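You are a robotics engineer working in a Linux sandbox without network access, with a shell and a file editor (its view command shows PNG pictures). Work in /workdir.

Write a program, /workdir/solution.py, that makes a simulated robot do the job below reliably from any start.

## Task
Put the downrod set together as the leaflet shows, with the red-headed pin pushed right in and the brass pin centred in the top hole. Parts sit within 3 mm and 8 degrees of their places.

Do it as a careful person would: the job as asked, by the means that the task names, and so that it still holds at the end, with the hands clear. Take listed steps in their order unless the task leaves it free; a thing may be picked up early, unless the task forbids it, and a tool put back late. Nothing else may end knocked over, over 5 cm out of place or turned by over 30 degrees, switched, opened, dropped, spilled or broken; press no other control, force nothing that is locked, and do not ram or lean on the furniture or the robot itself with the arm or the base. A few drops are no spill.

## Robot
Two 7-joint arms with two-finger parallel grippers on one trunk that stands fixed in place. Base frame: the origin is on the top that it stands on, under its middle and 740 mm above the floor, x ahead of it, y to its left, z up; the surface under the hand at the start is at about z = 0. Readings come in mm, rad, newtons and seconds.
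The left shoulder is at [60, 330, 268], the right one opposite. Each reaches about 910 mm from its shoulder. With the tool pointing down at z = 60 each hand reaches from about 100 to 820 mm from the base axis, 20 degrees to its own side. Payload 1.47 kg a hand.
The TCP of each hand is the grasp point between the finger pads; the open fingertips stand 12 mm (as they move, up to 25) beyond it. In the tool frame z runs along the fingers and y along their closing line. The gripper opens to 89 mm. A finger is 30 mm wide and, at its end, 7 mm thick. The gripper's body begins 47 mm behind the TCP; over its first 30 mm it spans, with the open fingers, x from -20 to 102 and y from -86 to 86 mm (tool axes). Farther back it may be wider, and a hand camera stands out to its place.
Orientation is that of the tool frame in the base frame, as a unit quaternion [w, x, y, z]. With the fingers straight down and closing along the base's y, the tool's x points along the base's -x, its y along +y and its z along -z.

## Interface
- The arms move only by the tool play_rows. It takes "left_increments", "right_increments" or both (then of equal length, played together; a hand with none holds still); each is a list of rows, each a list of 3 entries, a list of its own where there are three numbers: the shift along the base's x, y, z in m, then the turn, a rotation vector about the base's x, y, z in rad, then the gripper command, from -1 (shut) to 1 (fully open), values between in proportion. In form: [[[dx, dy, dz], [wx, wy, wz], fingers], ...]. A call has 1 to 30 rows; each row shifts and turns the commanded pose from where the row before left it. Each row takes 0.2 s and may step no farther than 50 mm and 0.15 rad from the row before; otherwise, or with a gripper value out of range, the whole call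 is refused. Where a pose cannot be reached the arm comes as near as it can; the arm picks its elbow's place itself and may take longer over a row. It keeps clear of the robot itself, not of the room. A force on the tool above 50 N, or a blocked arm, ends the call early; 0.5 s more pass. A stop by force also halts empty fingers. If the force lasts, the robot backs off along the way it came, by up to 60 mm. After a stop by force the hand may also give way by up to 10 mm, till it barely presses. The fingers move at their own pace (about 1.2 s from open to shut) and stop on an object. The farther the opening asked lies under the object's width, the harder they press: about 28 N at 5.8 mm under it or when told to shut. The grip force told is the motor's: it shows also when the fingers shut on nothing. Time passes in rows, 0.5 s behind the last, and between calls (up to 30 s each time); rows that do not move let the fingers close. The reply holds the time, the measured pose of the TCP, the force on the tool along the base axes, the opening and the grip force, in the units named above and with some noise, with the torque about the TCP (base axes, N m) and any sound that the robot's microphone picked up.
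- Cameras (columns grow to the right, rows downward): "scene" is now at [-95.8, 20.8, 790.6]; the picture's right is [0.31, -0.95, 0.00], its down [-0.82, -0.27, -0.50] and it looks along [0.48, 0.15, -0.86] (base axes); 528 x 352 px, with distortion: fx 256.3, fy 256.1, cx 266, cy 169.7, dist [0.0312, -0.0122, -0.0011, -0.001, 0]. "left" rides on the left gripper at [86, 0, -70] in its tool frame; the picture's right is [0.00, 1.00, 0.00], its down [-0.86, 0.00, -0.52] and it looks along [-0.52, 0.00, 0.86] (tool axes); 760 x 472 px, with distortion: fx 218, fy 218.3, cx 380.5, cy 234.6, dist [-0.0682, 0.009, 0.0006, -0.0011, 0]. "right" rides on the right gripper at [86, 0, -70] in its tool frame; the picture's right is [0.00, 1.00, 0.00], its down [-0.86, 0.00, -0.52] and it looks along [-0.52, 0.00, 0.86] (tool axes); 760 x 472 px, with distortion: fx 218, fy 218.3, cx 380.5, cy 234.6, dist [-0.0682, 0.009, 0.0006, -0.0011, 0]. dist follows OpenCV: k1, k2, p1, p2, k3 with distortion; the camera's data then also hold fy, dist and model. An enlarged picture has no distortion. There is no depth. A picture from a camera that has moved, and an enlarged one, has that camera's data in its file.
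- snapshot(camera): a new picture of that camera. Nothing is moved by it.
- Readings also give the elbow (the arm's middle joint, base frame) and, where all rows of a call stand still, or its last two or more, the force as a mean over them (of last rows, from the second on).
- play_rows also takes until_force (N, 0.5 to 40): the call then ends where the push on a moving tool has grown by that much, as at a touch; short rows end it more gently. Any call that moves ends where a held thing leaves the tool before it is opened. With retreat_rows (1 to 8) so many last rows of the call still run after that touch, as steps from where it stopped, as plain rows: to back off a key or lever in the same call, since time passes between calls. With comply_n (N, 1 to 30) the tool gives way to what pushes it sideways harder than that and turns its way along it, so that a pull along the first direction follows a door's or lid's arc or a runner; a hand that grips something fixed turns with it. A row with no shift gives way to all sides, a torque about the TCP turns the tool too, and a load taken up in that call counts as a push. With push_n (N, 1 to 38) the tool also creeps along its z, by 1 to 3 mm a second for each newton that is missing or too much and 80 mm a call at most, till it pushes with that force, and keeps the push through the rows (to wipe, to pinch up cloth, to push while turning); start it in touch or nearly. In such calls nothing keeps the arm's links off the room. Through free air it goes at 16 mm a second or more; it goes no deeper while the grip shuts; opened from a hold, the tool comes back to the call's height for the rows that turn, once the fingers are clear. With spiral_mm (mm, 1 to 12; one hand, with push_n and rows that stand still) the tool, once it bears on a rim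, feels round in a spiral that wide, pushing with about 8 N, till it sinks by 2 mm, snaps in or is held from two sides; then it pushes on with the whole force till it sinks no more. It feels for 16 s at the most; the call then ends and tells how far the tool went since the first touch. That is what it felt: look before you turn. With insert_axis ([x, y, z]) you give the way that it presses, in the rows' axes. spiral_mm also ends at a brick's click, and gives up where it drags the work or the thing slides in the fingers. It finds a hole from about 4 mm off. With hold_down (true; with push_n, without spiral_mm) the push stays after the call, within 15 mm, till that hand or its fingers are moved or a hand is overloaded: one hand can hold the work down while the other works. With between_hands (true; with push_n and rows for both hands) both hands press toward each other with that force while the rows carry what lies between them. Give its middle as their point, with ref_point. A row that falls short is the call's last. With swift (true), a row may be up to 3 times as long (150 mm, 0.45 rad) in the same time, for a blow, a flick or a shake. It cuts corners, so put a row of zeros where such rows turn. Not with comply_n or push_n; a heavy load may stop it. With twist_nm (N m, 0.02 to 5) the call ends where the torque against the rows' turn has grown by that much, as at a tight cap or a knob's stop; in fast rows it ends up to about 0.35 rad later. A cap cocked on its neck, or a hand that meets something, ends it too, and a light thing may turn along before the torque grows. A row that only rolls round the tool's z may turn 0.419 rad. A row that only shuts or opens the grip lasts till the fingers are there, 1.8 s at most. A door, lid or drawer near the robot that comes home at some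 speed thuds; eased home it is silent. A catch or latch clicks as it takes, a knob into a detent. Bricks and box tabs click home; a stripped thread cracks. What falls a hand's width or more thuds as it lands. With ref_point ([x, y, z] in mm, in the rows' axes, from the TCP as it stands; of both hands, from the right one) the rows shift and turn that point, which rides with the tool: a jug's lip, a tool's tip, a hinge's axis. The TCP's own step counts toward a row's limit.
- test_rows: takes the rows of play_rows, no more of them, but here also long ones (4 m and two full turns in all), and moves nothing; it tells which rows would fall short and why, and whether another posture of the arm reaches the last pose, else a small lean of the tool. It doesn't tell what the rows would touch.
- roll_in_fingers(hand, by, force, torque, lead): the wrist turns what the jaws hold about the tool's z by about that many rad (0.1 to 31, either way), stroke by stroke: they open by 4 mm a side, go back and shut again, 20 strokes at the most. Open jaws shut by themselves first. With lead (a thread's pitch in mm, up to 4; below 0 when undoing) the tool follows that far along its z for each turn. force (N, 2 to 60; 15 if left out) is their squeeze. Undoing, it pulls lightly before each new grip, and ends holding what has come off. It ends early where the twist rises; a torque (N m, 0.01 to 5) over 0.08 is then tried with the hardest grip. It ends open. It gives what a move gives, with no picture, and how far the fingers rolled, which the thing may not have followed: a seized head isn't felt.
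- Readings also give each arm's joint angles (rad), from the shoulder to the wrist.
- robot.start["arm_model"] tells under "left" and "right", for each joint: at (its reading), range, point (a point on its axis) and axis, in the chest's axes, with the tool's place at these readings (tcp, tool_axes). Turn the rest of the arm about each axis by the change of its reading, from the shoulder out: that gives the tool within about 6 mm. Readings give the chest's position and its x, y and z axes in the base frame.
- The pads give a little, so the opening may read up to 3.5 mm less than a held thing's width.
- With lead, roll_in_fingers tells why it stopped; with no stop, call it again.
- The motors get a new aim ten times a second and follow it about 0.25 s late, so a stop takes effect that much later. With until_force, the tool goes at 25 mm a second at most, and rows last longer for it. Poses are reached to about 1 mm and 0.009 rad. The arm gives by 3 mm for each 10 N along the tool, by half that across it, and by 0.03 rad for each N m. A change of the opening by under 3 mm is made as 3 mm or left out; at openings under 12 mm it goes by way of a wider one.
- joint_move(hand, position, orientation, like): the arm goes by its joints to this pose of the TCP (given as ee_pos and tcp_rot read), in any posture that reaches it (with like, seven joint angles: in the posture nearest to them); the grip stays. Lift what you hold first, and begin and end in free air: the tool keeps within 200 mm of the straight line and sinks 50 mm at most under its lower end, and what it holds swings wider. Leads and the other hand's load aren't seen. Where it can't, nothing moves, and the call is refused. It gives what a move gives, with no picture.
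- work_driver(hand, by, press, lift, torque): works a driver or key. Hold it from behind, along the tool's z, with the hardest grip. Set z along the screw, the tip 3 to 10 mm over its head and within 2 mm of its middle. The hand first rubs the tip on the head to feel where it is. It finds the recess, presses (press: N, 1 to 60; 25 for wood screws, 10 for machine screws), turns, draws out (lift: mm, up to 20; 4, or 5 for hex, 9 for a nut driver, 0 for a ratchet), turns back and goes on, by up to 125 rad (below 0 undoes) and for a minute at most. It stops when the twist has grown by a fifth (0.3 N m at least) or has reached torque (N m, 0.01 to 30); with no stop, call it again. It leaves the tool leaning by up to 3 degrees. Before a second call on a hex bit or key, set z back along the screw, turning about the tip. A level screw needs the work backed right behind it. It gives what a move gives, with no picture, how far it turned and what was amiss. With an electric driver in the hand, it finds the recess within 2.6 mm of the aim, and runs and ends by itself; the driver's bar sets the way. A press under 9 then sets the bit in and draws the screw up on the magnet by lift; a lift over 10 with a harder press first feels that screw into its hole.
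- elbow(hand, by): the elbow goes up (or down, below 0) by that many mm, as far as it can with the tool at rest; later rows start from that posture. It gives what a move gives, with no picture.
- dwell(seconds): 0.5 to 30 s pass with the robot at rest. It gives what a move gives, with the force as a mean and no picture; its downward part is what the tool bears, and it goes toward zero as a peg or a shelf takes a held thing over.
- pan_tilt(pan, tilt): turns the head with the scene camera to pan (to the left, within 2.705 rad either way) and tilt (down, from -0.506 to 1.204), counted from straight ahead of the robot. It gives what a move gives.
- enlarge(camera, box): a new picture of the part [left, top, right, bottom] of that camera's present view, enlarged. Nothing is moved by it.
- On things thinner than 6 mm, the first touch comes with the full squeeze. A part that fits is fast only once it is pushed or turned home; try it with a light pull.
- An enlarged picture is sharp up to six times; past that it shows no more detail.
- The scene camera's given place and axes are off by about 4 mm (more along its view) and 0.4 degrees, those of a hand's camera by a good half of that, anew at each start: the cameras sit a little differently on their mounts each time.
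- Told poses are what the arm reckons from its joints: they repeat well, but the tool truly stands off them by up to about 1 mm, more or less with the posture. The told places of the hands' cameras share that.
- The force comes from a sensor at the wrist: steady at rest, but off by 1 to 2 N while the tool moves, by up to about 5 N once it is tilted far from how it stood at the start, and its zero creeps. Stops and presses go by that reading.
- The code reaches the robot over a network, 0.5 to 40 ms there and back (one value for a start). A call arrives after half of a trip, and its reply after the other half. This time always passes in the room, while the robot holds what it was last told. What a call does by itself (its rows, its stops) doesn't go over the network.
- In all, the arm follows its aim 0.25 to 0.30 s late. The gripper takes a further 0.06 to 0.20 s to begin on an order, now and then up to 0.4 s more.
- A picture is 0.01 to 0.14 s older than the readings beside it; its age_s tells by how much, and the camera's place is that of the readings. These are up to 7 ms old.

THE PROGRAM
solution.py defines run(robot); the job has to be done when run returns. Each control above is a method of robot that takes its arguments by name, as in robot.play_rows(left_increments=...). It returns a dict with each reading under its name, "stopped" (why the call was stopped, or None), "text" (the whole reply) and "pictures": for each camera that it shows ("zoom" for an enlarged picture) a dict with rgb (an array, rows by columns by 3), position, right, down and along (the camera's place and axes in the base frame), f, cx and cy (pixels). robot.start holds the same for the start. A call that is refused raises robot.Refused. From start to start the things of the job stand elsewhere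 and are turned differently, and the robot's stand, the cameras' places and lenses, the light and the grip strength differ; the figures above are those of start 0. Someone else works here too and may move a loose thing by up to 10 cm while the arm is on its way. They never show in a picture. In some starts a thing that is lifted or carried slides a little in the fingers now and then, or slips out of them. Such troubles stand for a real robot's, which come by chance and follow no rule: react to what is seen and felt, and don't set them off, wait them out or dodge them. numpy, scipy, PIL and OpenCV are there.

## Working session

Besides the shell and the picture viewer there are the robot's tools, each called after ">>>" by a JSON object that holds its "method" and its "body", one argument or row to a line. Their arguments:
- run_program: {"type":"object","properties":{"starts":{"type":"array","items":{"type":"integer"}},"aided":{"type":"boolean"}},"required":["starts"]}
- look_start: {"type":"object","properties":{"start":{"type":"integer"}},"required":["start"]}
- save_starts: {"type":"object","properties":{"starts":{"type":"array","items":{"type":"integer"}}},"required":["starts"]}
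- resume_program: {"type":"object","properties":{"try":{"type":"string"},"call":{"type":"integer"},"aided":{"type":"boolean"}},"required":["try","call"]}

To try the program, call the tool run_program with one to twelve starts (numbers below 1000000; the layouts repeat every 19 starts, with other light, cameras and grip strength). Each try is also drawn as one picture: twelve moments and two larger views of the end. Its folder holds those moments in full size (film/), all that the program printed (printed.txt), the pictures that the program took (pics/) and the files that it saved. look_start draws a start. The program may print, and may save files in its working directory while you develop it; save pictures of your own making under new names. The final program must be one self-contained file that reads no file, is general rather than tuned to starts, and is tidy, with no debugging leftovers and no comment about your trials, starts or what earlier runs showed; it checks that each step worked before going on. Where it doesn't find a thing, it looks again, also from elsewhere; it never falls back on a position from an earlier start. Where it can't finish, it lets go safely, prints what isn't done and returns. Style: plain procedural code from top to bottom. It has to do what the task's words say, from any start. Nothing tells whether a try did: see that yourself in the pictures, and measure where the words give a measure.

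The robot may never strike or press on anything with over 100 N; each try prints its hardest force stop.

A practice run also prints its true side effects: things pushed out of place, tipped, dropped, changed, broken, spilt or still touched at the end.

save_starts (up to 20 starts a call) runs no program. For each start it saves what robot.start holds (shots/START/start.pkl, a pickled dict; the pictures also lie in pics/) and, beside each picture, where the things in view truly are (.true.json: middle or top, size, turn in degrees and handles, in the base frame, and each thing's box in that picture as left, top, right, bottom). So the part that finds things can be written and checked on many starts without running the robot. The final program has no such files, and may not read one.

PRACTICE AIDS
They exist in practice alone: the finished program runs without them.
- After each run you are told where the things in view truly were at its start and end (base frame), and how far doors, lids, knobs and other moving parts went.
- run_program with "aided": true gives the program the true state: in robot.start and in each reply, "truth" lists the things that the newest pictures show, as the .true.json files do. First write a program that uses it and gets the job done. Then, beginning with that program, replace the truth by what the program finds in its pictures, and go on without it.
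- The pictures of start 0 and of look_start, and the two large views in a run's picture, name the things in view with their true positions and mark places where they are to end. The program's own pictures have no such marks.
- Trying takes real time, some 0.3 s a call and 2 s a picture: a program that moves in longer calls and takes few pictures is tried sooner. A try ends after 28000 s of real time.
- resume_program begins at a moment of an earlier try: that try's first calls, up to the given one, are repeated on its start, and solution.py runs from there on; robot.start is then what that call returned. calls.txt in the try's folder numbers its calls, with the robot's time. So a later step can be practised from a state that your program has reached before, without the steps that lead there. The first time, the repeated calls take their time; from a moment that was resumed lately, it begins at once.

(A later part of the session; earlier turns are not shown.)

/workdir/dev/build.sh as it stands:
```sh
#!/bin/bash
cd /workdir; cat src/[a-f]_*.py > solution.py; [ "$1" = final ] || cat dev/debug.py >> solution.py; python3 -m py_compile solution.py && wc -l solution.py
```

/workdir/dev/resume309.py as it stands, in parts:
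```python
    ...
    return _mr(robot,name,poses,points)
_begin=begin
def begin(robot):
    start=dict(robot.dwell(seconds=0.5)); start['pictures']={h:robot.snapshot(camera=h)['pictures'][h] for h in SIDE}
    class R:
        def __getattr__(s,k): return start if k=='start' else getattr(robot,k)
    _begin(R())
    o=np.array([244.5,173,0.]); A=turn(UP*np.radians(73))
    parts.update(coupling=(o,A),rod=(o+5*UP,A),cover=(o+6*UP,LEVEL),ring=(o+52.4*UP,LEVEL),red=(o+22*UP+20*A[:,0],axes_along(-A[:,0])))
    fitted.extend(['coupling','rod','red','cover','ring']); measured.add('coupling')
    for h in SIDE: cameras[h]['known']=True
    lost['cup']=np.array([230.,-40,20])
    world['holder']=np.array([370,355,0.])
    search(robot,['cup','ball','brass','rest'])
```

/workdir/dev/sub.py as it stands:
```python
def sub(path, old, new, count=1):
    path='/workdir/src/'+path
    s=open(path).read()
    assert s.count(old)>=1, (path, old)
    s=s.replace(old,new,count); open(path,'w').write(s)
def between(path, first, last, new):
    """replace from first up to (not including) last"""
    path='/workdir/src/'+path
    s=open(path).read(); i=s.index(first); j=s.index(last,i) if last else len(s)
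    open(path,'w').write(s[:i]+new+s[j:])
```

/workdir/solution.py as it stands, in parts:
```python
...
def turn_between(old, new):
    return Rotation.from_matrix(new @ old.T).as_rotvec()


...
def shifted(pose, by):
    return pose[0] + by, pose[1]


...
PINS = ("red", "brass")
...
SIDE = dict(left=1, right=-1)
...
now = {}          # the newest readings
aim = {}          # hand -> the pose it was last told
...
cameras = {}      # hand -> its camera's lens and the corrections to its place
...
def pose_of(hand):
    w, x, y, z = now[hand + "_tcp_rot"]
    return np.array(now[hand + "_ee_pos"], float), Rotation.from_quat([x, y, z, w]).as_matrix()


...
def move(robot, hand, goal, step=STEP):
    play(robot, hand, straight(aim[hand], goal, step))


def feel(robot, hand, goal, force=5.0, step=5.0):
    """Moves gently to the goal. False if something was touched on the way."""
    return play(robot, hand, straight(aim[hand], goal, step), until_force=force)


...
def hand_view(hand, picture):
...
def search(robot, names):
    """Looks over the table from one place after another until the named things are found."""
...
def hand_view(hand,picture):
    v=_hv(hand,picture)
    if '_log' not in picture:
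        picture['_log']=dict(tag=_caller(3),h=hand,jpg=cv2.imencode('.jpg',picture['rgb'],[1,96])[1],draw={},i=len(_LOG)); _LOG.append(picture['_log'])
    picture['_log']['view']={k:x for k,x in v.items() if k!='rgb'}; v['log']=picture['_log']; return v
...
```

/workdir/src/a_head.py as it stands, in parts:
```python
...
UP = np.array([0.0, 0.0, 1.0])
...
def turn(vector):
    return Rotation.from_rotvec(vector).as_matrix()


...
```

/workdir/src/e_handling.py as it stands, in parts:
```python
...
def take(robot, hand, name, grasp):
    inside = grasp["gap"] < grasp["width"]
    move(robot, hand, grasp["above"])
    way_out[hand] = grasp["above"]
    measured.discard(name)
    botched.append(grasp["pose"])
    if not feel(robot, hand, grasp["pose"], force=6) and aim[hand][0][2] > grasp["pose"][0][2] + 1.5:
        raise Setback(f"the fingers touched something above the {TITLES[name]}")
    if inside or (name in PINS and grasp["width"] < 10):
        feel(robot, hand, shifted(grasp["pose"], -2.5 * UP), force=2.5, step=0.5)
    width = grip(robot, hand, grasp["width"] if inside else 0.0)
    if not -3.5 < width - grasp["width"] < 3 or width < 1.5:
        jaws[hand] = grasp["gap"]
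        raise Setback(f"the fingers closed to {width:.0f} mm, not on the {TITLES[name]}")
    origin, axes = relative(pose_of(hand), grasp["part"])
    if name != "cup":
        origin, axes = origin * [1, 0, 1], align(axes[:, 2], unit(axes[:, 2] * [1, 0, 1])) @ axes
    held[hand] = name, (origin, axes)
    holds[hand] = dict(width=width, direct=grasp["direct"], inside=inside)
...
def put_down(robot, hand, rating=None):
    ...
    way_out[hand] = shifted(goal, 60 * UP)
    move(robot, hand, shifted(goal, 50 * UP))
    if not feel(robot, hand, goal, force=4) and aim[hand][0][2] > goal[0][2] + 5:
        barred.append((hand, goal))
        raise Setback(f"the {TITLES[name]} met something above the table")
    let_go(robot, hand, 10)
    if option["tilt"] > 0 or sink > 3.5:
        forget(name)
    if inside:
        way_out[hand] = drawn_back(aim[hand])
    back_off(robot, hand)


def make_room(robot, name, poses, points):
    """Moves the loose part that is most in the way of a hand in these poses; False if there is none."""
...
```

>>> {"method": "run_program", "body": {
  "starts": [340,309]
}}

```text
start 340: the program ran to its end; ended at 562 s after 386 calls; force stops 0; side effects: none; picture: runs/062_start340/film.png
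truly, at the start (base frame, mm): motor coupling middle [191.0, 104.0, 18.0], turned 108.0 degrees; short downrod middle [370.0, 355.0, 73.0], turned -60.0 degrees; red-headed pin middle [172.0, -18.0, 5.0], turned 27.0 degrees; coupling cover middle [217.0, 219.0, 23.0], turned 30.0 degrees; trim ring middle [345.0, 209.0, 6.0], turned -10.0 degrees; ceiling cup middle [219.0, -118.0, 23.0], turned 66.0 degrees; hanger ball middle [424.0, 114.0, 15.0], turned -2.0 degrees; brass pin middle [333.0, 136.0, 3.0], turned -95.0 degrees; downrod leaflet middle [593.0, 36.0, 133.0], turned -98.0 degrees
truly, at the end (base frame, mm): motor coupling middle [212.0, 82.0, 18.0], turned 166.0 degrees; short downrod middle [212.0, 82.0, 78.0], turned -12.0 degrees; red-headed pin middle [218.0, 81.0, 22.0], turned -14.0 degrees; coupling cover middle [213.0, 82.0, 29.0], turned 4.0 degrees; trim ring middle [212.0, 82.0, 58.0], turned -39.0 degrees; ceiling cup middle [213.0, 82.0, 86.0], turned -65.0 degrees; hanger ball middle [212.0, 82.0, 81.0], turned -94.0 degrees; brass pin middle [212.0, 82.0, 133.0], turned 167.0 degrees
ceiling cup: the ceiling cup slipped out of the fingers
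The downrod set is together.

start 309: the program ran to its end; ended at 565 s after 399 calls; force stops 0; side effects: none; picture: runs/062_start309/film.png
truly, at the start (base frame, mm): motor coupling middle [230.0, 341.0, 18.0], turned 80.0 degrees; short downrod middle [370.0, 355.0, 73.0], turned -60.0 degrees; red-headed pin middle [233.0, -134.0, 5.0], turned -26.0 degrees; coupling cover middle [136.0, 130.0, 23.0], turned 108.0 degrees; trim ring middle [173.0, 16.0, 6.0], turned 174.0 degrees; ceiling cup middle [343.0, -154.0, 23.0], turned -1.0 degrees; hanger ball middle [351.0, 176.0, 15.0], turned 52.0 degrees; brass pin middle [271.0, -46.0, 6.0], turned -100.0 degrees; downrod leaflet middle [597.0, 38.0, 133.0], turned -84.0 degrees
truly, at the end (base frame, mm): motor coupling middle [244.0, 175.0, 18.0], turned 71.0 degrees; short downrod middle [243.0, 175.0, 78.0], turned -109.0 degrees; coupling cover middle [244.0, 175.0, 29.0], turned 98.0 degrees; trim ring middle [244.0, 175.0, 58.0], turned 164.0 degrees; ceiling cup middle [243.0, 175.0, 86.0], turned 107.0 degrees; hanger ball middle [244.0, 175.0, 81.0], turned -130.0 degrees; brass pin middle [244.0, 175.0, 133.0], turned -109.0 degrees
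rod: the rod slipped out of the fingers
rod: the rod slipped out of the fingers
The downrod set is together.
```

```bash
cd /workdir && grep -n "attitude cup\|take cup\|SETBACK" runs/062_start340/log.txt | cut -c1-160
tail -12 dev/resume309.py > dev/tail340.py; head -2 dev/tail340.py
python3 - <<'E'
s=open('/workdir/dev/resume309.py').read()
t=s[s.index('_begin=begin'):]
t=t.replace("o=np.array([244.5,173,0.]); A=turn(UP*np.radians(73))","o=np.array([195.,85,0.]); A=turn(UP*np.radians(30))").replace("[230.,-40,20]","[250.,-80,20]")
open('/workdir/dev/tail340.py','w').write(t)
print(t)
E
grep -n "^def run" -A22 src/f_steps.py | head -5
```

```text
235: 383.2   take cup {'cost': 0.0, 'room': 30.0, 'direct': 1.0}
241: 394.5 !! SETBACK the ceiling cup slipped out of the fingers
243: 395.9   attitude cup find_fallen<scan # [65] 0.85 mid [126.04  88.22  23.13] axis [0.   0.01 1.  ]
247: 401.4   attitude cup find_fallen<scan # [66] 0.84 mid [125.36  88.02  23.18] axis [-0.01 -0.    1.  ]
249: 401.4   attitude cup measure<close_in # [67] 0.80 mid [125.29  87.99  23.08] axis [ 0. -0.  1.]
252: 409.0   attitude cup measure<close_in # [67, 68] 0.79 mid [125.13  87.97  22.78] axis [ 0. -0.  1.]
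254: 409.0   take cup {'cost': 10.0, 'room': 3.5, 'direct': 1.0}
def begin(robot):
    start=dict(robot.dwell(seconds=0.5)); start['pictures']={h:robot.snapshot(camera=h)['pictures'][h] for h in SIDE}
_begin=begin
def begin(robot):
    start=dict(robot.dwell(seconds=0.5)); start['pictures']={h:robot.snapshot(camera=h)['pictures'][h] for h in SIDE}
    class R:
        def __getattr__(s,k): return start if k=='start' else getattr(robot,k)
    _begin(R())
    o=np.array([195.,85,0.]); A=turn(UP*np.radians(30))
    parts.update(coupling=(o,A),rod=(o+5*UP,A),cover=(o+6*UP,LEVEL),ring=(o+52.4*UP,LEVEL),red=(o+22*UP+20*A[:,0],axes_along(-A[:,0])))
    fitted.extend(['coupling','rod','red','cover','ring']); measured.add('coupling')
    for h in SIDE: cameras[h]['known']=True
    lost['cup']=np.array([250.,-80,20])
    world['holder']=np.array([370,355,0.])
    search(robot,['cup','ball','brass','rest'])

444:def run(robot):
445-    to_do, failures = list(TITLES), 0
446-    try:
447-        begin(robot)
448-    except (Setback, robot.Refused) as setback:
```

```bash
cd /workdir && grep -n "  cal " runs/062_start340/log.txt | cut -c1-200
python3 - <<'E'
import re
m={}
for l in open('/workdir/runs/062_start340/log.txt'):
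    g=re.search(r'cal (left|right) \[([^\]]*)\]',l)
    if g: m[g[1]]=[float(x) for x in g[2].split()]
t=open('/workdir/dev/tail340.py').read()
t=t.replace("    for h in SIDE: cameras[h]['known']=True\n",f"""    for h,mount in {m}.items():
        c=cameras[h]; c.update(known=True,mount=np.array(mount)/[1,1,1,1e3,1e3,1e3])
        now.update(robot.dwell(seconds=0.5)); p=robot.enlarge(camera=h,box=[180,25,580,273])['pictures']['zoom']
        c['tilt']+=turn_between(hand_view(h,p)['tool'][1],pose_of(h)[1]); c['shift']+=pose_of(h)[0]-hand_view(h,p)['tool'][0]
""")
t+='''
_step4=do_step
def do_step(robot,name):
    if name not in ('coupling','rod','red','cover','ring'): _step4(robot,name)
'''
open('/workdir/dev/tail340.py','w').write(t)
E
dev/build.sh && cat dev/tail340.py >> solution.py
```

```text
65: 141.8   cal left [ 1.2   0.    2.9   1.52 -2.1   1.82] [212.84  81.01   0.05] 165.14778545733984
72: 178.1   cal right [ 0.68 -1.88 -3.56  1.7  -3.75  1.02] [212.35  81.17  -0.05] 165.2826070830728
2214 solution.py
```

>>> {"method": "resume_program", "body": {
  "try": "053_start340",
  "call": 279
}}

```text
start 340: the program ran to its end; ended at 827 s after 224 calls; force stops 0; side effects: none; picture: runs/063_start340/film.png
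truly, at the start (base frame, mm): motor coupling middle [191.0, 104.0, 18.0], turned 108.0 degrees; short downrod middle [370.0, 355.0, 73.0], turned -60.0 degrees; red-headed pin middle [172.0, -18.0, 5.0], turned 27.0 degrees; coupling cover middle [217.0, 219.0, 23.0], turned 30.0 degrees; trim ring middle [345.0, 209.0, 6.0], turned -10.0 degrees; ceiling cup middle [219.0, -118.0, 23.0], turned 66.0 degrees; hanger ball middle [424.0, 114.0, 15.0], turned -2.0 degrees; brass pin middle [333.0, 136.0, 3.0], turned -95.0 degrees; downrod leaflet middle [593.0, 36.0, 133.0], turned -98.0 degrees
truly, at the end (base frame, mm): motor coupling middle [195.0, 85.0, 18.0], turned 30.0 degrees; short downrod middle [195.0, 85.0, 78.0], turned -150.0 degrees; coupling cover middle [195.0, 85.0, 29.0], turned -23.0 degrees; trim ring middle [195.0, 85.0, 58.0], turned -73.0 degrees; ceiling cup middle [194.0, 85.0, 86.0], turned 15.0 degrees; hanger ball middle [195.0, 85.0, 81.0], turned -91.0 degrees; brass pin middle [195.0, 85.0, 133.0], turned -150.0 degrees
brass pin: the brass pin slipped out of the fingers
The downrod set is together.
```

```bash
cd /workdir && grep -n "attitude cup meas\|take cup\|SETBACK\|grip<\|feel<take" runs/063_start340/log.txt | cut -c1-170 | head -24
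```

```text
66: 572.8   attitude cup measure<close_in # [15] 0.74 mid [285.76 -54.22  29.56] axis [ 0.06  0.12 -0.99]
68: 580.8   attitude cup measure<close_in # [15, 16] 0.80 mid [284.21 -52.92  36.47] axis [ 0.05  0.15 -0.99]
69: 580.8   take cup {'cost': 8.1, 'room': 30.0, 'direct': 0.0}
71: 587.2 l feel<take 9 [287.5 -54.   80.1] yaw -133 lean 37 F [-0.4, -1.0, -0.4] w 0.0 q [ 0.9  0.2 -0.1  2.3  0.9  0.9 -2.2]  
72: 589.2 l feel<take 5 [287.5 -54.1  78.2] yaw -133 lean 37 F [-0.5, -0.7, -0.6] w 0.0 q [ 0.9  0.3 -0.1  2.3  0.9  0.9 -2.2]  
73: 591.1 l grip<take 2 [287.5 -54.4  78.2] yaw -133 lean 37 F [-0.5, -0.8, -1.3] w 25.7 q [ 0.9  0.3 -0.1  2.3  0.9  0.9 -2.2]  
168: 612.2 l grip<let_go 2 [ 287.  -151.5   52.4] yaw 26 lean 52 F [-0.8, -0.9, -0.5] w 0.0 q [ 0.9  0.7 -0.1  1.8  1.   1.3  0.7]  
181: 638.6   attitude cup measure<close_in # [22] 0.80 mid [ 297.55 -143.64   23.07] axis [0. 0. 1.]
184: 648.0   attitude cup measure<close_in # [22, 23] 0.78 mid [ 297.36 -143.67   22.92] axis [0. 0. 1.]
186: 648.0   take cup {'cost': 0.0, 'room': 30.0, 'direct': 1.0}
188: 655.6 r feel<take 10 [ 274.2 -103.4   61.1] yaw 30 lean 0 F [-0.3, -0.1, 0.0] w 24.5 q [ 0.5 -0.2  0.3  2.8  0.1  0.5  0.2]  
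189: 657.6 r grip<take 2 [ 274.2 -103.4   61.2] yaw 30 lean 0 F [-0.4, -0.3, 0.5] w 5.5 q [ 0.5 -0.2  0.3  2.8  0.1  0.5  0.2]  
198: 676.9 r grip<let_go 2 [195.4  38.9 148.4] yaw 180 lean 0 F [-0.4, -0.3, -0.2] w 18.0 q [ 1.  -0.2  0.2  2.4  0.1  0.8 -2. ]  
212: 706.7 l feel<take 9 [423.8 114.2  41.4] yaw -30 lean 0 F [0.3, -0.3, -0.7] w 64.1 q [ 0.6  0.2 -0.1  2.4  0.   0.5 -0. ]  
213: 708.9 l grip<take 2 [423.8 114.2  41.5] yaw -30 lean 0 F [0.2, -0.1, -0.4] w 45.6 q [ 0.6  0.2 -0.1  2.4  0.   0.5 -0. ]  
222: 727.2 l grip<let_go 2 [195.2  85.  109.7] yaw -120 lean 0 F [0.2, -0.4, -0.7] w 57.6 q [ 1.  -0.5  0.   2.9  0.   0.8 -1. ]  
236: 742.4 l feel<take 10 [335.9 163.8  26.8] yaw -96 lean 0 F [0.1, -0.4, -0.8] w 17.5 q [ 0.8 -0.  -0.2  2.8 -0.   0.4 -1.1]  
237: 743.8 l feel<take 6 [336.2 163.4  25.3] yaw -96 lean 0 F [0.3, -0.5, -0.4] w 17.5 q [ 0.8 -0.  -0.2  2.8 -0.   0.4 -1.1] stopped in row 5 (left hand): the force on t
238: 745.8 l grip<take 2 [336.2 163.4  25.3] yaw -96 lean 0 F [0.2, -0.3, -0.6] w 6.0 q [ 0.8 -0.  -0.2  2.8 -0.   0.4 -1.1]  
241: 750.4 !! SETBACK the brass pin slipped out of the fingers
254: 764.4 l feel<take 9 [306.4  38.7  26.3] yaw -141 lean 0 F [0.2, -0.3, -0.8] w 18.0 q [ 1.   0.1 -0.1  2.6  0.   0.4 -1.6]  
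255: 765.6 l feel<take 6 [306.3  39.1  25.3] yaw -141 lean 0 F [0.0, -0.4, -0.4] w 18.0 q [ 1.   0.1 -0.1  2.6  0.   0.4 -1.6] stopped in row 3 (left hand): the force on 
256: 767.5 l grip<take 2 [306.3  39.1  25.2] yaw -141 lean 0 F [0.1, -0.5, -0.8] w 6.0 q [ 1.   0.1 -0.1  2.6  0.   0.4 -1.6]  
295: 814.0 l grip<let_go 2 [219.9  99.8 154.7] yaw -150 lean 2 F [0.1, -0.1, -0.8] w 16.1 q [ 1.  -0.6 -0.1  2.8  0.   0.9 -1.7]  
```

View /workdir/runs/063_start340/film.png

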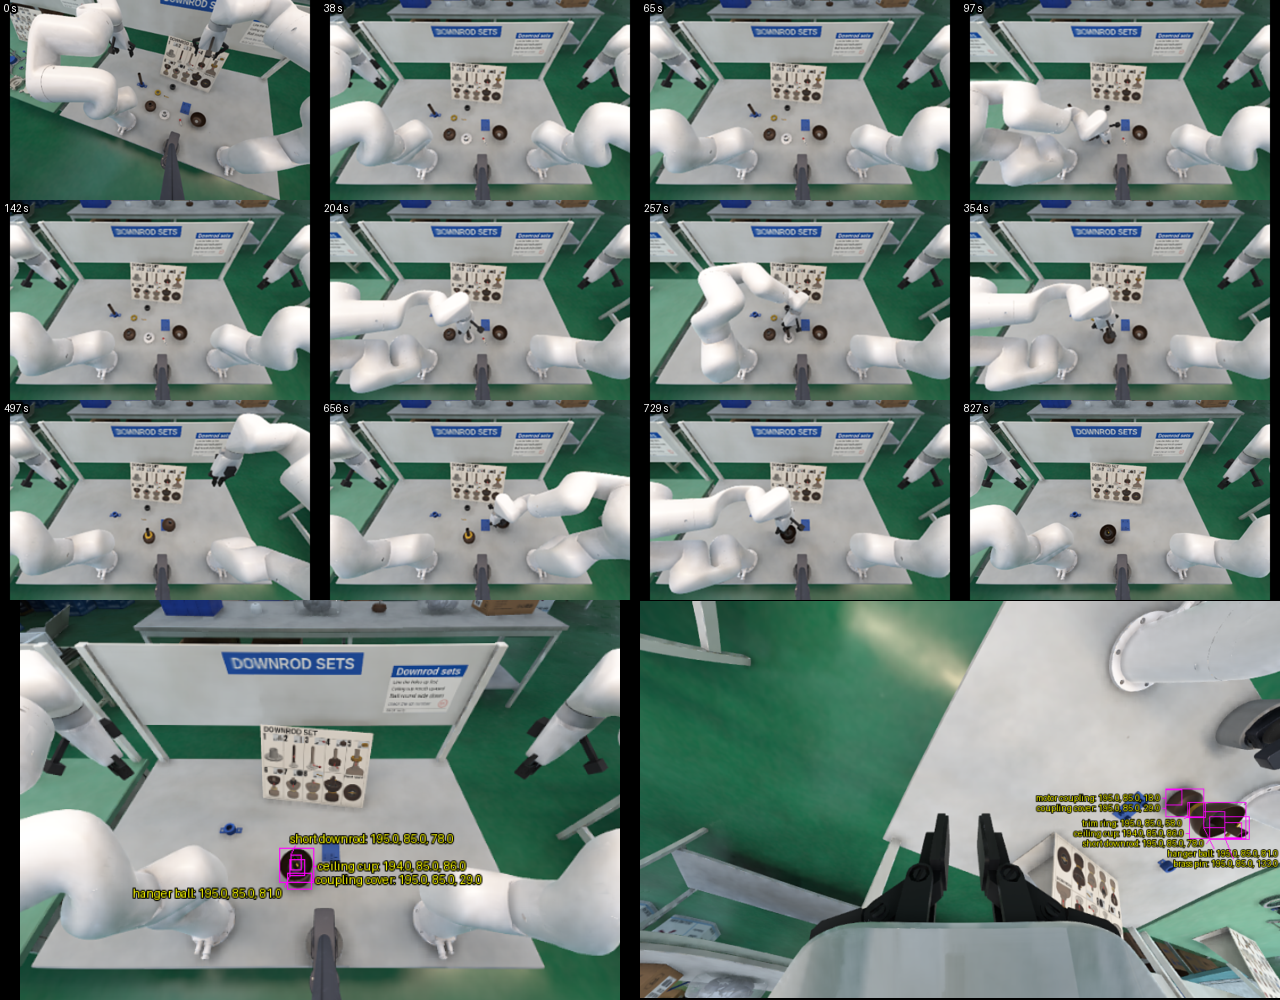

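```bash
cd /workdir && sed -n 331,338p runs/058_start2/log.txt | cut -c1-210; echo; sed -n 275,282p runs/059_start2/log.txt | cut -c1-210; echo; cat dev/exp_inside2.py | cut -c1-200; cat runs/055_start309/printed.txt runs/056_start309/printed.txt | cut -c1-200 | head -60
```

```text
 548.5   attitude cup measure<close_in # [77, 78] 0.59 mid [  24.01 -175.22   23.63] axis [-0.07 -0.04 -1.  ]
 548.5   take cup {'cost': 13.9, 'room': 17.0, 'direct': 0.0}
 551.8 r move<take 1 [  30.9 -167.3  115.7] yaw 61 lean 49 F [-0.6, -0.8, -0.2] w 0.0 q [ 1.  -0.1  0.4  2.6  0.3  1.5  0.1]  
 554.7 r feel<take 10 [  31.1 -167.    70.6] yaw 61 lean 50 F [-0.3, -0.6, 0.0] w 0.0 q [1.  0.  0.4 2.7 0.3 1.3 0.1]  
 556.8 r feel<take 6 [  30.8 -167.3   68.2] yaw 61 lean 49 F [-0.5, -0.6, -0.3] w 0.0 q [1.  0.  0.4 2.7 0.3 1.3 0.1]  
 558.8 r grip<take 2 [  30.8 -167.3   68.3] yaw 61 lean 49 F [-0.7, -0.5, 0.4] w 25.9 q [1.  0.  0.4 2.7 0.3 1.3 0.1]  
 560.3 r move<back_off 3 [  30.7 -167.   112.8] yaw 61 lean 49 F [-0.7, -0.5, -1.0] w 25.6 q [ 1.  -0.1  0.4  2.6  0.3  1.5  0.1]  
 560.3   fit cup take<take # [79] 0.55 at [  25.77 -173.9    89.25] d [4.04 0.52 3.51] rot [-2.38  3.29 -0.  ] yaw -56.5

 471.6   attitude cup measure<close_in # [68, 69] 0.64 mid [106.4  167.64  23.95] axis [-0.05  0.08 -1.  ]
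 471.6   take cup {'cost': 14.3, 'room': 30.0, 'direct': 0.0}
 475.0 l move<take 1 [110.  156.9 115.7] yaw -76 lean 50 F [0.1, -1.4, -0.5] w 0.0 q [ 1.1 -0.   0.2  2.5  0.   1.5 -0. ]  
 477.9 l feel<take 10 [110.2 157.3  70.3] yaw -76 lean 50 F [0.1, -0.8, -0.4] w 0.0 q [ 1.1  0.1  0.2  2.5 -0.   1.4 -0. ]  
 479.9 l feel<take 5 [110.2 157.1  68.4] yaw -76 lean 50 F [0.0, -0.6, -0.2] w 0.0 q [ 1.1  0.1  0.2  2.5 -0.   1.4 -0. ]  
 481.6 l grip<take 2 [110.1 157.1  68.2] yaw -76 lean 50 F [-0.2, -0.8, -1.0] w 25.9 q [ 1.1  0.1  0.2  2.5 -0.   1.4 -0. ]  
 483.1 l move<back_off 3 [110.1 157.5 112.7] yaw -76 lean 50 F [0.0, -0.4, -1.1] w 25.9 q [ 1.1  0.   0.2  2.5  0.   1.5 -0. ]  
 483.1   fit cup take<take # [70] 0.55 at [107.73 167.19  89.34] d [ 3.42 -0.37  4.08] rot [ 1.37  4.07 -0.  ] yaw 0.1


def do_step(robot,name):
    if name!='cup': return
    hand='right'; c=flat(middle_of('cup',parts['cup'])); print('cup',c)
    def raw(goal,gap,step=5,**o):
        jaws[hand]=gap; path=straight(aim[hand],goal,step); path=path+path[-1:]*3
        now.update(robot.play_rows(**{hand+'_increments':rows_for(hand,path)},**o)); aim[hand]=pose_of(hand) if now['stopped'] else goal
        return f"z {pose_of(hand)[0].round(1)} w {now[hand+'_grip_width']} gf {now[hand+'_grip_force']} F {now.get(hand+'_mean force',now[hand+'_force'])} {(now['stopped'] or '')[:90]}"
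    def swung(pose,sign,angle,corner):
        R=turn(-sign*angle*pose[1][:,1]*np.sign((turn(0.1*pose[1][:,1])@pose[1])[:,2]@pose[1][:,0])*-1)
        p=pose[0]+pose[1]@corner; return p-R@pose[1]@corner,R@pose[1]
    options=[]
    for h,yaw,sign in itertools.product(SIDE,np.arange(24)*np.pi/12,(1,-1)):
        tool=tool_axes(yaw,sign*np.pi/4); corner=np.array([15.*sign,0,fingertip(0)]); pose=(c+46*UP-tool@corner,tool)
        t2=tool_axes(yaw,-sign*0.75); end=(c+72*UP-t2@corner,t2)
        room=clearance([shifted(pose,-9*UP),end],hand_points(10),obstacles_but('cup'))
        options.append(dict(cost=strain(h,pose)+strain(h,end)+(30-room if room>4 else np.inf),hand=h,goal=shifted(pose,50*UP),then=[pose,end],gap=0.,corner=corner,sign=sign,yaw=yaw))
    o=first_reached(robot,options); hand,tool,corner,sign,yaw=o['hand'],o['goal'][1],o['corner'],o['sign'],o['yaw']; print(hand,o['sign'],np.degrees(yaw_of(tool)),o['cost'])
    robot.pan_tilt(pan=-0.1,tilt=1.15)
    for rise,gap in ((1,20),(3,20),(1,30),(3,30),(1,40)):
        pose=(c+46*UP-tool@corner,tool)
        jaws[hand]=0.
        if not go(robot,hand,shifted(pose,50*UP),[pose]): print('no way'); continue
        v=look(robot,hand,c+30*UP,65); p,s=fit('cup',[v],(c+46*UP,turn([np.pi,0,0])),[5,5,0,0,0,0],8)
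        c=flat(p[0]); pose=(c+46*UP-tool@corner,tool)
        print('rise',rise,'gap',gap,round(s,2))
        raw(shifted(pose,4*UP),0)
        print('  down',raw(shifted(pose,-13*UP),0.,1.5,until_force=2)[:75])
        raw(shifted(aim[hand],rise*UP),0.,2)
        print('  open',raw(aim[hand],gap))
        low=aim[hand]; tip=low[0]+tool@corner
        r=raw(shifted(aim[hand],30*UP),gap,3); print('  up',r)
        for a in (0.2,-0.3,-0.75,0.2,np.pi/4):
            t=tool_axes(yaw,sign*a); r=raw((tip+30*UP-t@corner,t),gap,5)
            if a==-0.75: print('  turned',r); look(robot,hand,c+60*UP,75)
        print('  back',raw(shifted(low,0.5*UP),gap,3,until_force=3)[:75])
        raw(aim[hand],0.); raw(shifted(pose,50*UP),0.,10)
cup [196.26 -41.16   0.  ]
left -1 -165.0 1.3433297146070997
seen [194.2  -41.78  46.  ] 0.76
depth 3 gap 20 level z [203.3 -39.3  74.5]
  down z [202.8 -39.6  65. ] w 0.0 gf 15.5 F [-0.48, 0.43, 1.01] stopped in row 13 (left hand): the force on the tool changed by as much as was asked; the 
  up z [202.5 -39.8  71. ] w 0.0 gf 15.2 F [-0.81, 0.58, 1.38] 
  open z [202.7 -40.   71.9] w 20.8 gf 0.0 F [-1.09, 0.58, 2.85] 
  open z [202.7 -40.   71.9] w 20.8 gf 0.1 F [-1.31, 0.48, 3.89] 
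  up 5 z [203.  -39.9  76.6] w 20.0 gf 0.0 F [-0.69, 0.58, 1.13] 
  up 20 z [202.6 -39.7  92.1] w 20.0 gf 0.1 F [-0.47, 0.78, 0.97] 
  back z [202.3 -40.   74.1] w 20.0 gf 0.0 F [-0.47, 0.78, 0.97] stopped in row 8 (left hand): the force on the tool changed by as much as was asked; the c
seen [195.67 -42.31  46.  ] 0.76
depth 4.5 gap 20 level z [202.7 -40.4  74.5]
  down z [202.1 -40.1  63.6] w 0.0 gf 15.5 F [-0.36, 0.9, 1.06] stopped in row 12 (left hand): the force on the tool changed by as much as was asked; the 
  up z [202.  -40.4  70.3] w 0.0 gf 15.7 F [-0.73, 0.92, 0.73] 
  open z [201.9 -40.4  70.1] w 21.2 gf 0.1 F [-1.43, 0.92, 0.64] 
  open z [202.  -40.4  70.2] w 21.2 gf 0.1 F [-3.0, 0.8, 1.94] 
  up 5 z [202.6 -40.2  75.4] w 20.8 gf 0.0 F [-0.61, 0.66, 0.17] 
  up 20 z [201.9 -39.9  89.9] w 20.8 gf 0.1 F [-0.45, 0.76, -0.03] 
  back z [202.5 -40.2  71. ] w 20.8 gf 0.1 F [-1.04, 0.6, 1.37] 
seen [195.35 -42.1   46.  ] 0.76
depth 2 gap 20 level z [202.4 -40.2  74.5]
  down z [203.2 -40.5  64.8] w 0.0 gf 16.3 F [-0.45, 0.96, 0.74] stopped in row 12 (left hand): the force on the tool changed by as much as was asked; the 
  up z [202.6 -40.7  72.2] w 0.0 gf 16.6 F [-0.43, 0.72, 0.7] 
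  open z [203.  -41.2  73.5] w 19.6 gf 0.1 F [-0.68, 0.78, 3.57] 
  open z [203.  -41.2  73.5] w 19.6 gf 0.1 F [-0.6, 1.02, 4.81] 
  up 5 z [203.3 -40.1  77.7] w 20.0 gf 0.0 F [-0.58, 1.25, 1.04] 
  up 20 z [202.8 -40.4  92.7] w 20.0 gf 0.0 F [-0.5, 0.88, 1.1] 
  back z [203.4 -40.4  73.9] w 20.0 gf 0.0 F [-0.5, 0.88, 1.1] stopped in row 8 (left hand): the force on the tool changed by as much as was asked; the c
seen [195.58 -42.82  46.  ] 0.76
depth 6 gap 20 level z [202.6 -40.9  74.5]
  down z [202.2 -41.2  63.6] w 0.0 gf 16.2 F [-0.64, 0.78, 0.87] stopped in row 12 (left hand): the force on the tool changed by as much as was asked; the 
  up z [202.1 -41.2  68.3] w 0.0 gf 16.3 F [-0.43, 0.57, 0.84] 
  open z [201.7 -41.2  68.2] w 20.8 gf 0.1 F [-1.16, 0.61, 0.6] 
  open z [201.7 -41.2  68.2] w 20.8 gf 0.0 F [-1.81, 0.62, 0.92] 
  up 5 z [202.3 -41.1  73.4] w 20.4 gf 0.0 F [-0.74, 0.62, 0.12] 
  up 20 z [201.9 -41.   88.9] w 20.4 gf 0.1 F [-0.75, 0.81, 0.27] 
  back z [201.3 -41.4  69. ] w 20.8 gf 0.0 F [-2.02, 0.5, 1.46] 
seen [195.77 -43.03  46.  ] 0.76
depth 3 gap 13 level z [202.8 -41.1  74.5]
  down z [201.9 -41.8  63.3] w 0.0 gf 15.5 F [-0.34, 0.9, 0.88] stopped in row 13 (left hand): the force on the tool changed by as much as was asked; the 
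  up z [202.1 -41.9  71.1] w 0.0 gf 14.8 F [-0.38, 0.94, 0.94] 
  open z [202.  -42.   71.4] w 12.4 gf 0.0 F [-0.89, 0.86, 1.76] 
  open z [202.  -42.   71.4] w 12.4 gf 0.0 F [-1.38, 0.49, 2.49] 
  up 5 z [202.3 -41.5  76.7] w 12.8 gf 0.0 F [-0.28, 1.01, 1.06] 
  up 20 z [202.3 -41.8  91.7] w 12.8 gf 0.0 F [-0.43, 0.83, 0.95] 
  back z [202.  -42.1  73.6] w 12.8 gf 0.0 F [-0.94, 1.07, 5.35] stopped in row 9 (left hand): the force on the tool changed by as much as was asked; the c
The downrod set is together.
cup [195.93 -41.05   0.  ]
right -1 119.99999999999999 9.224333481826802
rise 1 gap 20 0.75
  down z [196.1 -46.1  64.5] w 0.0 gf 16.3 F [-0.33, 0.16, 0.13] stopped in row 12
  open z [195.6 -46.3  66. ] w 20.8 gf 0.0 F [-0.42, 0.53, 2.12] 
  up z [195.4 -46.7  94.7] w 20.4 gf 0.0 F [-0.08, 0.02, -0.82] 
  turned z [178.  -16.   74.8] w 20.4 gf 0.0 F [-0.14, -0.06, -0.75] 
  back z [196.7 -45.7  68.4] w 20.4 gf 0.1 F [-0.29, 0.08, -0.69] stopped in row 1
rise 3 gap 20 0.74
  down z [194.2 -44.5  65.6] w 0.0 gf 15.4 F [-0.32, -0.18, 0.08] stopped in row 1
  open z [194.4 -45.3  69. ] w 20.4 gf 0.1 F [-0.17, 0.34, 0.67] 
  up z [194.2 -45.2  98.2] w 20.4 gf 0.1 F [-0.29, 0.04, -0.57] 
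```

```bash
cd /workdir && PYTHONPATH=dev:$PYTHONPATH python3 - <<'E'
from sub import *
sub('e_handling.py', '''    if inside or (name in PINS and grasp["width"] < 10):
        feel(robot, hand, shifted(grasp["pose"], -2.5 * UP), force=2.5, step=0.5)
''', '''    if inside:
        feel(robot, hand, shifted(grasp["pose"], 10 * grasp["part"][1][:, 2]), force=2, step=1.5)
        move(robot, hand, shifted(aim[hand], -2.5 * grasp["part"][1][:, 2]))
    elif name in PINS and grasp["width"] < 10:
        feel(robot, hand, shifted(grasp["pose"], -2.5 * UP), force=2.5, step=0.5)
''')
E
dev/build.sh && cat dev/tail340.py >> solution.py
```

```text
2217 solution.py
```

>>> {"method": "resume_program", "body": {
  "try": "053_start340",
  "call": 279
}}

```text
start 340: the program ran to its end; ended at 815 s after 232 calls; force stops 0; side effects: none; picture: runs/064_start340/film.png
truly, at the start (base frame, mm): motor coupling middle [191.0, 104.0, 18.0], turned 108.0 degrees; short downrod middle [370.0, 355.0, 73.0], turned -60.0 degrees; red-headed pin middle [172.0, -18.0, 5.0], turned 27.0 degrees; coupling cover middle [217.0, 219.0, 23.0], turned 30.0 degrees; trim ring middle [345.0, 209.0, 6.0], turned -10.0 degrees; ceiling cup middle [219.0, -118.0, 23.0], turned 66.0 degrees; hanger ball middle [424.0, 114.0, 15.0], turned -2.0 degrees; brass pin middle [333.0, 136.0, 3.0], turned -95.0 degrees; downrod leaflet middle [593.0, 36.0, 133.0], turned -98.0 degrees
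truly, at the end (base frame, mm): motor coupling middle [195.0, 85.0, 18.0], turned 30.0 degrees; short downrod middle [195.0, 85.0, 78.0], turned -150.0 degrees; coupling cover middle [195.0, 85.0, 29.0], turned -23.0 degrees; trim ring middle [195.0, 85.0, 58.0], turned -73.0 degrees; ceiling cup middle [195.0, 85.0, 86.0], turned -27.0 degrees; hanger ball middle [195.0, 85.0, 81.0], turned -92.0 degrees; brass pin middle [194.0, 84.0, 133.0], turned -149.0 degrees
ceiling cup: stopped in row 3 (left hand): the held thing left the tool; the commanded pose is now the measured one
ceiling cup: the ceiling cup slipped out of the fingers
The downrod set is together.
```

```bash
cd /workdir && grep -n "attitude cup meas\|take cup\|SETBACK\|grip<\|feel<take\|move<take\|back_off\|put_down" runs/064_start340/log.txt | grep -v "fit cup" | cut -c1-200 | head -44; grep "fit cup take" runs/064_start340/log.txt | awk '{print $7}' | sort -r | head -3
```

```text
64: 554.9   attitude cup measure<close_in # [15] 0.74 mid [285.75 -54.74  29.53] axis [ 0.05  0.13 -0.99]
66: 561.1   attitude cup measure<close_in # [15, 16] 0.80 mid [284.11 -53.23  37.25] axis [ 0.05  0.15 -0.99]
67: 561.1   take cup {'cost': 8.1, 'room': 30.0, 'direct': 0.0}
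68: 564.1 l move<take 1 [287.7 -54.4 126.4] yaw -133 lean 37 F [-0.5, -0.8, -0.2] w 0.0 q [ 0.9  0.1 -0.1  2.3  0.8  1.  -2.1]  
69: 566.9 l feel<take 9 [287.2 -54.6  81.4] yaw -133 lean 37 F [-0.5, -0.8, -0.1] w 0.0 q [ 0.9  0.2 -0.1  2.3  0.9  0.9 -2.2]  
70: 569.0 l feel<take 7 [287.6 -54.1  72.9] yaw -133 lean 37 F [-0.7, -0.9, 0.0] w 0.0 q [ 0.9  0.3 -0.1  2.3  0.9  0.9 -2.2] stopped in row 8 (left hand): the force on the tool changed by as much as 
71: 570.2 l move<take 1 [287.6 -53.9  76.1] yaw -133 lean 37 F [-0.5, -0.7, -0.5] w 0.0 q [ 0.9  0.3 -0.1  2.3  0.9  0.9 -2.2]  
72: 572.1 l grip<take 2 [287.7 -54.   76.3] yaw -133 lean 37 F [-0.3, -1.3, 0.6] w 25.9 q [ 0.9  0.3 -0.1  2.3  0.9  0.9 -2.2]  
73: 573.7 l move<back_off 3 [287.7 -53.9 121. ] yaw -133 lean 37 F [-0.5, -0.7, -1.3] w 25.9 q [ 0.9  0.2 -0.1  2.3  0.8  1.  -2.1]  
134: 583.3 l put_down<fetch 27 [ 285.3 -148.8  106.5] yaw 30 lean 52 F [-0.8, -0.9, -1.2] w 25.9 q [ 0.8  0.5 -0.   1.8  0.9  1.3  0.8]  
165: 586.0 l move<put_down 1 [ 285.1 -148.8  101.9] yaw 30 lean 52 F [-0.8, -0.9, -1.3] w 25.9 q [ 0.8  0.5 -0.   1.8  1.   1.3  0.8]  
166: 589.2 l feel<put_down 11 [ 285.4 -148.8   52.3] yaw 30 lean 51 F [-0.8, -0.8, -1.4] w 25.9 q [ 0.9  0.6 -0.1  1.8  1.   1.2  0.7]  
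167: 591.3 l grip<let_go 2 [ 285.6 -148.8   52.1] yaw 30 lean 52 F [-0.6, -0.9, -0.5] w 0.0 q [ 0.9  0.6 -0.1  1.8  1.   1.2  0.7]  
168: 592.2 l move<back_off 6 [ 304.5 -138.4   70.3] yaw 30 lean 52 F [-0.9, -0.8, -0.4] w 0.0 q [ 0.8  0.6 -0.1  1.8  1.   1.3  0.7] stopped in row 3 (left hand): the held thing left the tool; the com
169: 592.2 !! SETBACK stopped in row 3 (left hand): the held thing left the tool; the commanded pose is now the measured one
186: 620.6   attitude cup measure<close_in # [23] 0.81 mid [ 280.9  -154.33   23.09] axis [0. 0. 1.]
189: 628.5   attitude cup measure<close_in # [23, 24] 0.76 mid [ 281.1  -154.07   23.76] axis [0. 0. 1.]
191: 628.5   take cup {'cost': 0.0, 'room': 30.0, 'direct': 1.0}
192: 632.5 r move<take 1 [ 304.8 -194.4  106.7] yaw 30 lean 0 F [-0.4, -0.2, -0.3] w 24.5 q [ 0.4 -0.5  0.1  2.9  0.   0.7 -0.1]  
193: 635.5 r feel<take 10 [ 304.7 -193.9   61.8] yaw 30 lean 0 F [-0.4, -0.3, -0.2] w 24.5 q [ 0.4 -0.3  0.1  2.9  0.   0.5 -0. ]  
194: 637.4 r grip<take 2 [ 304.7 -193.8   61.9] yaw 30 lean 0 F [-0.8, 0.0, 0.3] w 5.5 q [ 0.4 -0.3  0.1  2.9  0.1  0.5 -0.1]  
195: 639.0 r move<back_off 3 [ 304.4 -194.3  106.5] yaw 30 lean 0 F [-0.5, -0.1, -1.1] w 5.5 q [ 0.4 -0.5  0.1  2.9  0.   0.7 -0.1]  
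197: 640.5 !! SETBACK the ceiling cup slipped out of the fingers
205: 647.2   attitude cup measure<close_in # [27] 0.79 mid [ 300.49 -167.67   23.08] axis [-0.  0.  1.]
208: 653.8   attitude cup measure<close_in # [27, 28] 0.78 mid [ 300.45 -167.58   22.91] axis [0. 0. 1.]
210: 653.8   take cup {'cost': 0.0, 'room': 30.0, 'direct': 1.0}
211: 657.9 r move<take 1 [ 267.9 -134.5  106.1] yaw 45 lean 0 F [-0.3, -0.1, -0.2] w 24.0 q [ 0.6 -0.4  0.2  2.8  0.1  0.7 -0.1]  
212: 660.6 r feel<take 9 [ 267.6 -133.8   61.4] yaw 45 lean 0 F [-0.1, -0.1, -0.1] w 24.0 q [ 0.6 -0.3  0.2  2.9  0.1  0.5 -0.1]  
213: 662.6 r grip<take 2 [ 267.7 -133.7   61.6] yaw 45 lean 0 F [0.2, 0.3, 0.4] w 5.5 q [ 0.6 -0.3  0.2  2.9  0.1  0.5 -0.1]  
214: 664.1 r move<back_off 3 [ 267.8 -133.9  106.7] yaw 45 lean 0 F [-0.3, -0.2, -1.1] w 5.5 q [ 0.6 -0.4  0.2  2.8  0.1  0.7 -0.1]  
222: 681.2 r grip<let_go 2 [195.6  39.5 148. ] yaw 180 lean 1 F [-0.3, -0.2, 0.0] w 18.0 q [ 1.  -0.1  0.2  2.4  0.1  0.8 -2. ]  
223: 682.9 r move<back_off 4 [195.4  39.6 198.6] yaw 180 lean 1 F [-0.2, -0.3, -0.1] w 18.0 q [ 1.  -0.2  0.2  2.4  0.1  1.  -2. ]  
235: 708.0 l move<take 1 [423.2 113.4  86.4] yaw -30 lean 0 F [0.2, -0.2, -0.7] w 64.1 q [ 0.5  0.1  0.1  2.4 -0.   0.7  0. ]  
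236: 711.0 l feel<take 10 [423.1 114.   41. ] yaw -30 lean 0 F [0.1, -0.3, -0.5] w 64.1 q [ 0.5  0.2  0.1  2.4 -0.   0.5  0. ]  
237: 712.9 l grip<take 2 [423.1 114.   41.1] yaw -30 lean 0 F [0.0, -0.3, -0.3] w 45.6 q [ 0.5  0.2  0.1  2.4 -0.   0.5  0. ]  
238: 714.5 l move<back_off 3 [423.4 113.6  87.1] yaw -30 lean 0 F [0.3, -0.2, -1.0] w 45.6 q [ 0.5  0.1  0.1  2.4 -0.   0.7  0. ]  
246: 730.9 l grip<let_go 2 [194.6  85.  109. ] yaw -120 lean 0 F [0.3, -0.3, -1.0] w 57.6 q [ 0.9 -0.5  0.2  2.9  0.1  0.8 -1.1]  
247: 733.1 l move<back_off 6 [195.1  85.2 198.8] yaw -120 lean 0 F [0.1, -0.3, -0.8] w 57.6 q [ 0.9 -0.7  0.1  2.7  0.1  1.1 -1.1]  
259: 742.7 l move<take 1 [336.  163.1  70.9] yaw -96 lean 0 F [0.0, -0.2, -0.8] w 17.5 q [ 0.6 -0.2 -0.1  2.8 -0.   0.6 -1.1]  
260: 745.4 l feel<take 9 [335.3 162.9  25.9] yaw -96 lean 0 F [0.2, -0.4, -0.6] w 17.5 q [ 0.6 -0.  -0.1  2.8  0.   0.4 -1.1]  
261: 746.7 l feel<take 5 [335.5 162.9  25.4] yaw -96 lean 0 F [0.3, -0.4, -0.6] w 17.5 q [ 0.6 -0.  -0.1  2.8  0.   0.4 -1.1] stopped in row 4 (left hand): the force on the tool changed by as much as 
262: 748.7 l grip<take 2 [335.5 162.9  25.4] yaw -96 lean 0 F [0.2, -0.4, -0.6] w 6.0 q [ 0.6 -0.  -0.1  2.8  0.   0.4 -1.1]  
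263: 750.4 l move<back_off 4 [335.5 163.1  70. ] yaw -96 lean 0 F [0.2, -0.4, -1.0] w 6.0 q [ 0.6 -0.2 -0.1  2.8 -0.   0.6 -1.1]  
305: 801.1 l grip<let_go 2 [217.3  98.8 154.9] yaw -150 lean 1 F [0.0, -0.1, -0.8] w 16.1 q [ 0.9 -0.6  0.   2.8  0.   0.9 -1.7]  
0.51
0.50
0.45
```

```bash
cd /workdir && python3 - <<'E'
import re
m={}
for l in open('/workdir/runs/062_start309/log.txt'):
    g=re.search(r'cal (left|right) \[([^\]]*)\]',l)
    if g: m[g[1]]=[float(x) for x in g[2].split()]
t=open('/workdir/dev/tail340.py').read()
t=re.sub(r"for h,mount in \{.*\}\.items\(\)",f"for h,mount in {m}.items()",t)
t=t.replace("o=np.array([195.,85,0.]); A=turn(UP*np.radians(30))","o=np.array([244.5,173,0.]); A=turn(UP*np.radians(73))").replace("[250.,-80,20]","[230.,-40,20]")
open('/workdir/dev/tail309.py','w').write(t); print(m)
E
dev/build.sh && cat dev/tail309.py >> solution.py
```

```text
{'left': [2.69, -1.17, -0.93, -4.53, -2.79, -0.39], 'right': [-0.91, -0.34, -2.52, -2.2, 0.62, 0.24]}
2217 solution.py
```

>>> {"method": "resume_program", "body": {
  "try": "040_start309",
  "call": 257
}}

```text
start 309: the program ran to its end; ended at 740 s after 215 calls; force stops 0; side effects: none; picture: runs/065_start309/film.png
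truly, at the start (base frame, mm): motor coupling middle [230.0, 341.0, 18.0], turned 80.0 degrees; short downrod middle [370.0, 355.0, 73.0], turned -60.0 degrees; red-headed pin middle [233.0, -134.0, 5.0], turned -26.0 degrees; coupling cover middle [136.0, 130.0, 23.0], turned 108.0 degrees; trim ring middle [173.0, 16.0, 6.0], turned 174.0 degrees; ceiling cup middle [343.0, -154.0, 23.0], turned -1.0 degrees; hanger ball middle [351.0, 176.0, 15.0], turned 52.0 degrees; brass pin middle [271.0, -46.0, 6.0], turned -100.0 degrees; downrod leaflet middle [597.0, 38.0, 133.0], turned -84.0 degrees
truly, at the end (base frame, mm): motor coupling middle [244.0, 173.0, 18.0], turned 73.0 degrees; short downrod middle [244.0, 173.0, 78.0], turned -107.0 degrees; coupling cover middle [245.0, 173.0, 29.0], turned 101.0 degrees; trim ring middle [245.0, 173.0, 58.0], turned 172.0 degrees; ceiling cup middle [245.0, 173.0, 86.0], turned 97.0 degrees; hanger ball middle [245.0, 173.0, 81.0], turned -39.0 degrees; brass pin middle [245.0, 173.0, 133.0], turned -106.0 degrees
ceiling cup: the ceiling cup did not come up with the fingers
ceiling cup: stopped in row 3 (right hand): the held thing left the tool; the commanded pose is now the measured one
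ceiling cup: the ceiling cup slipped out of the fingers
The downrod set is together.
```

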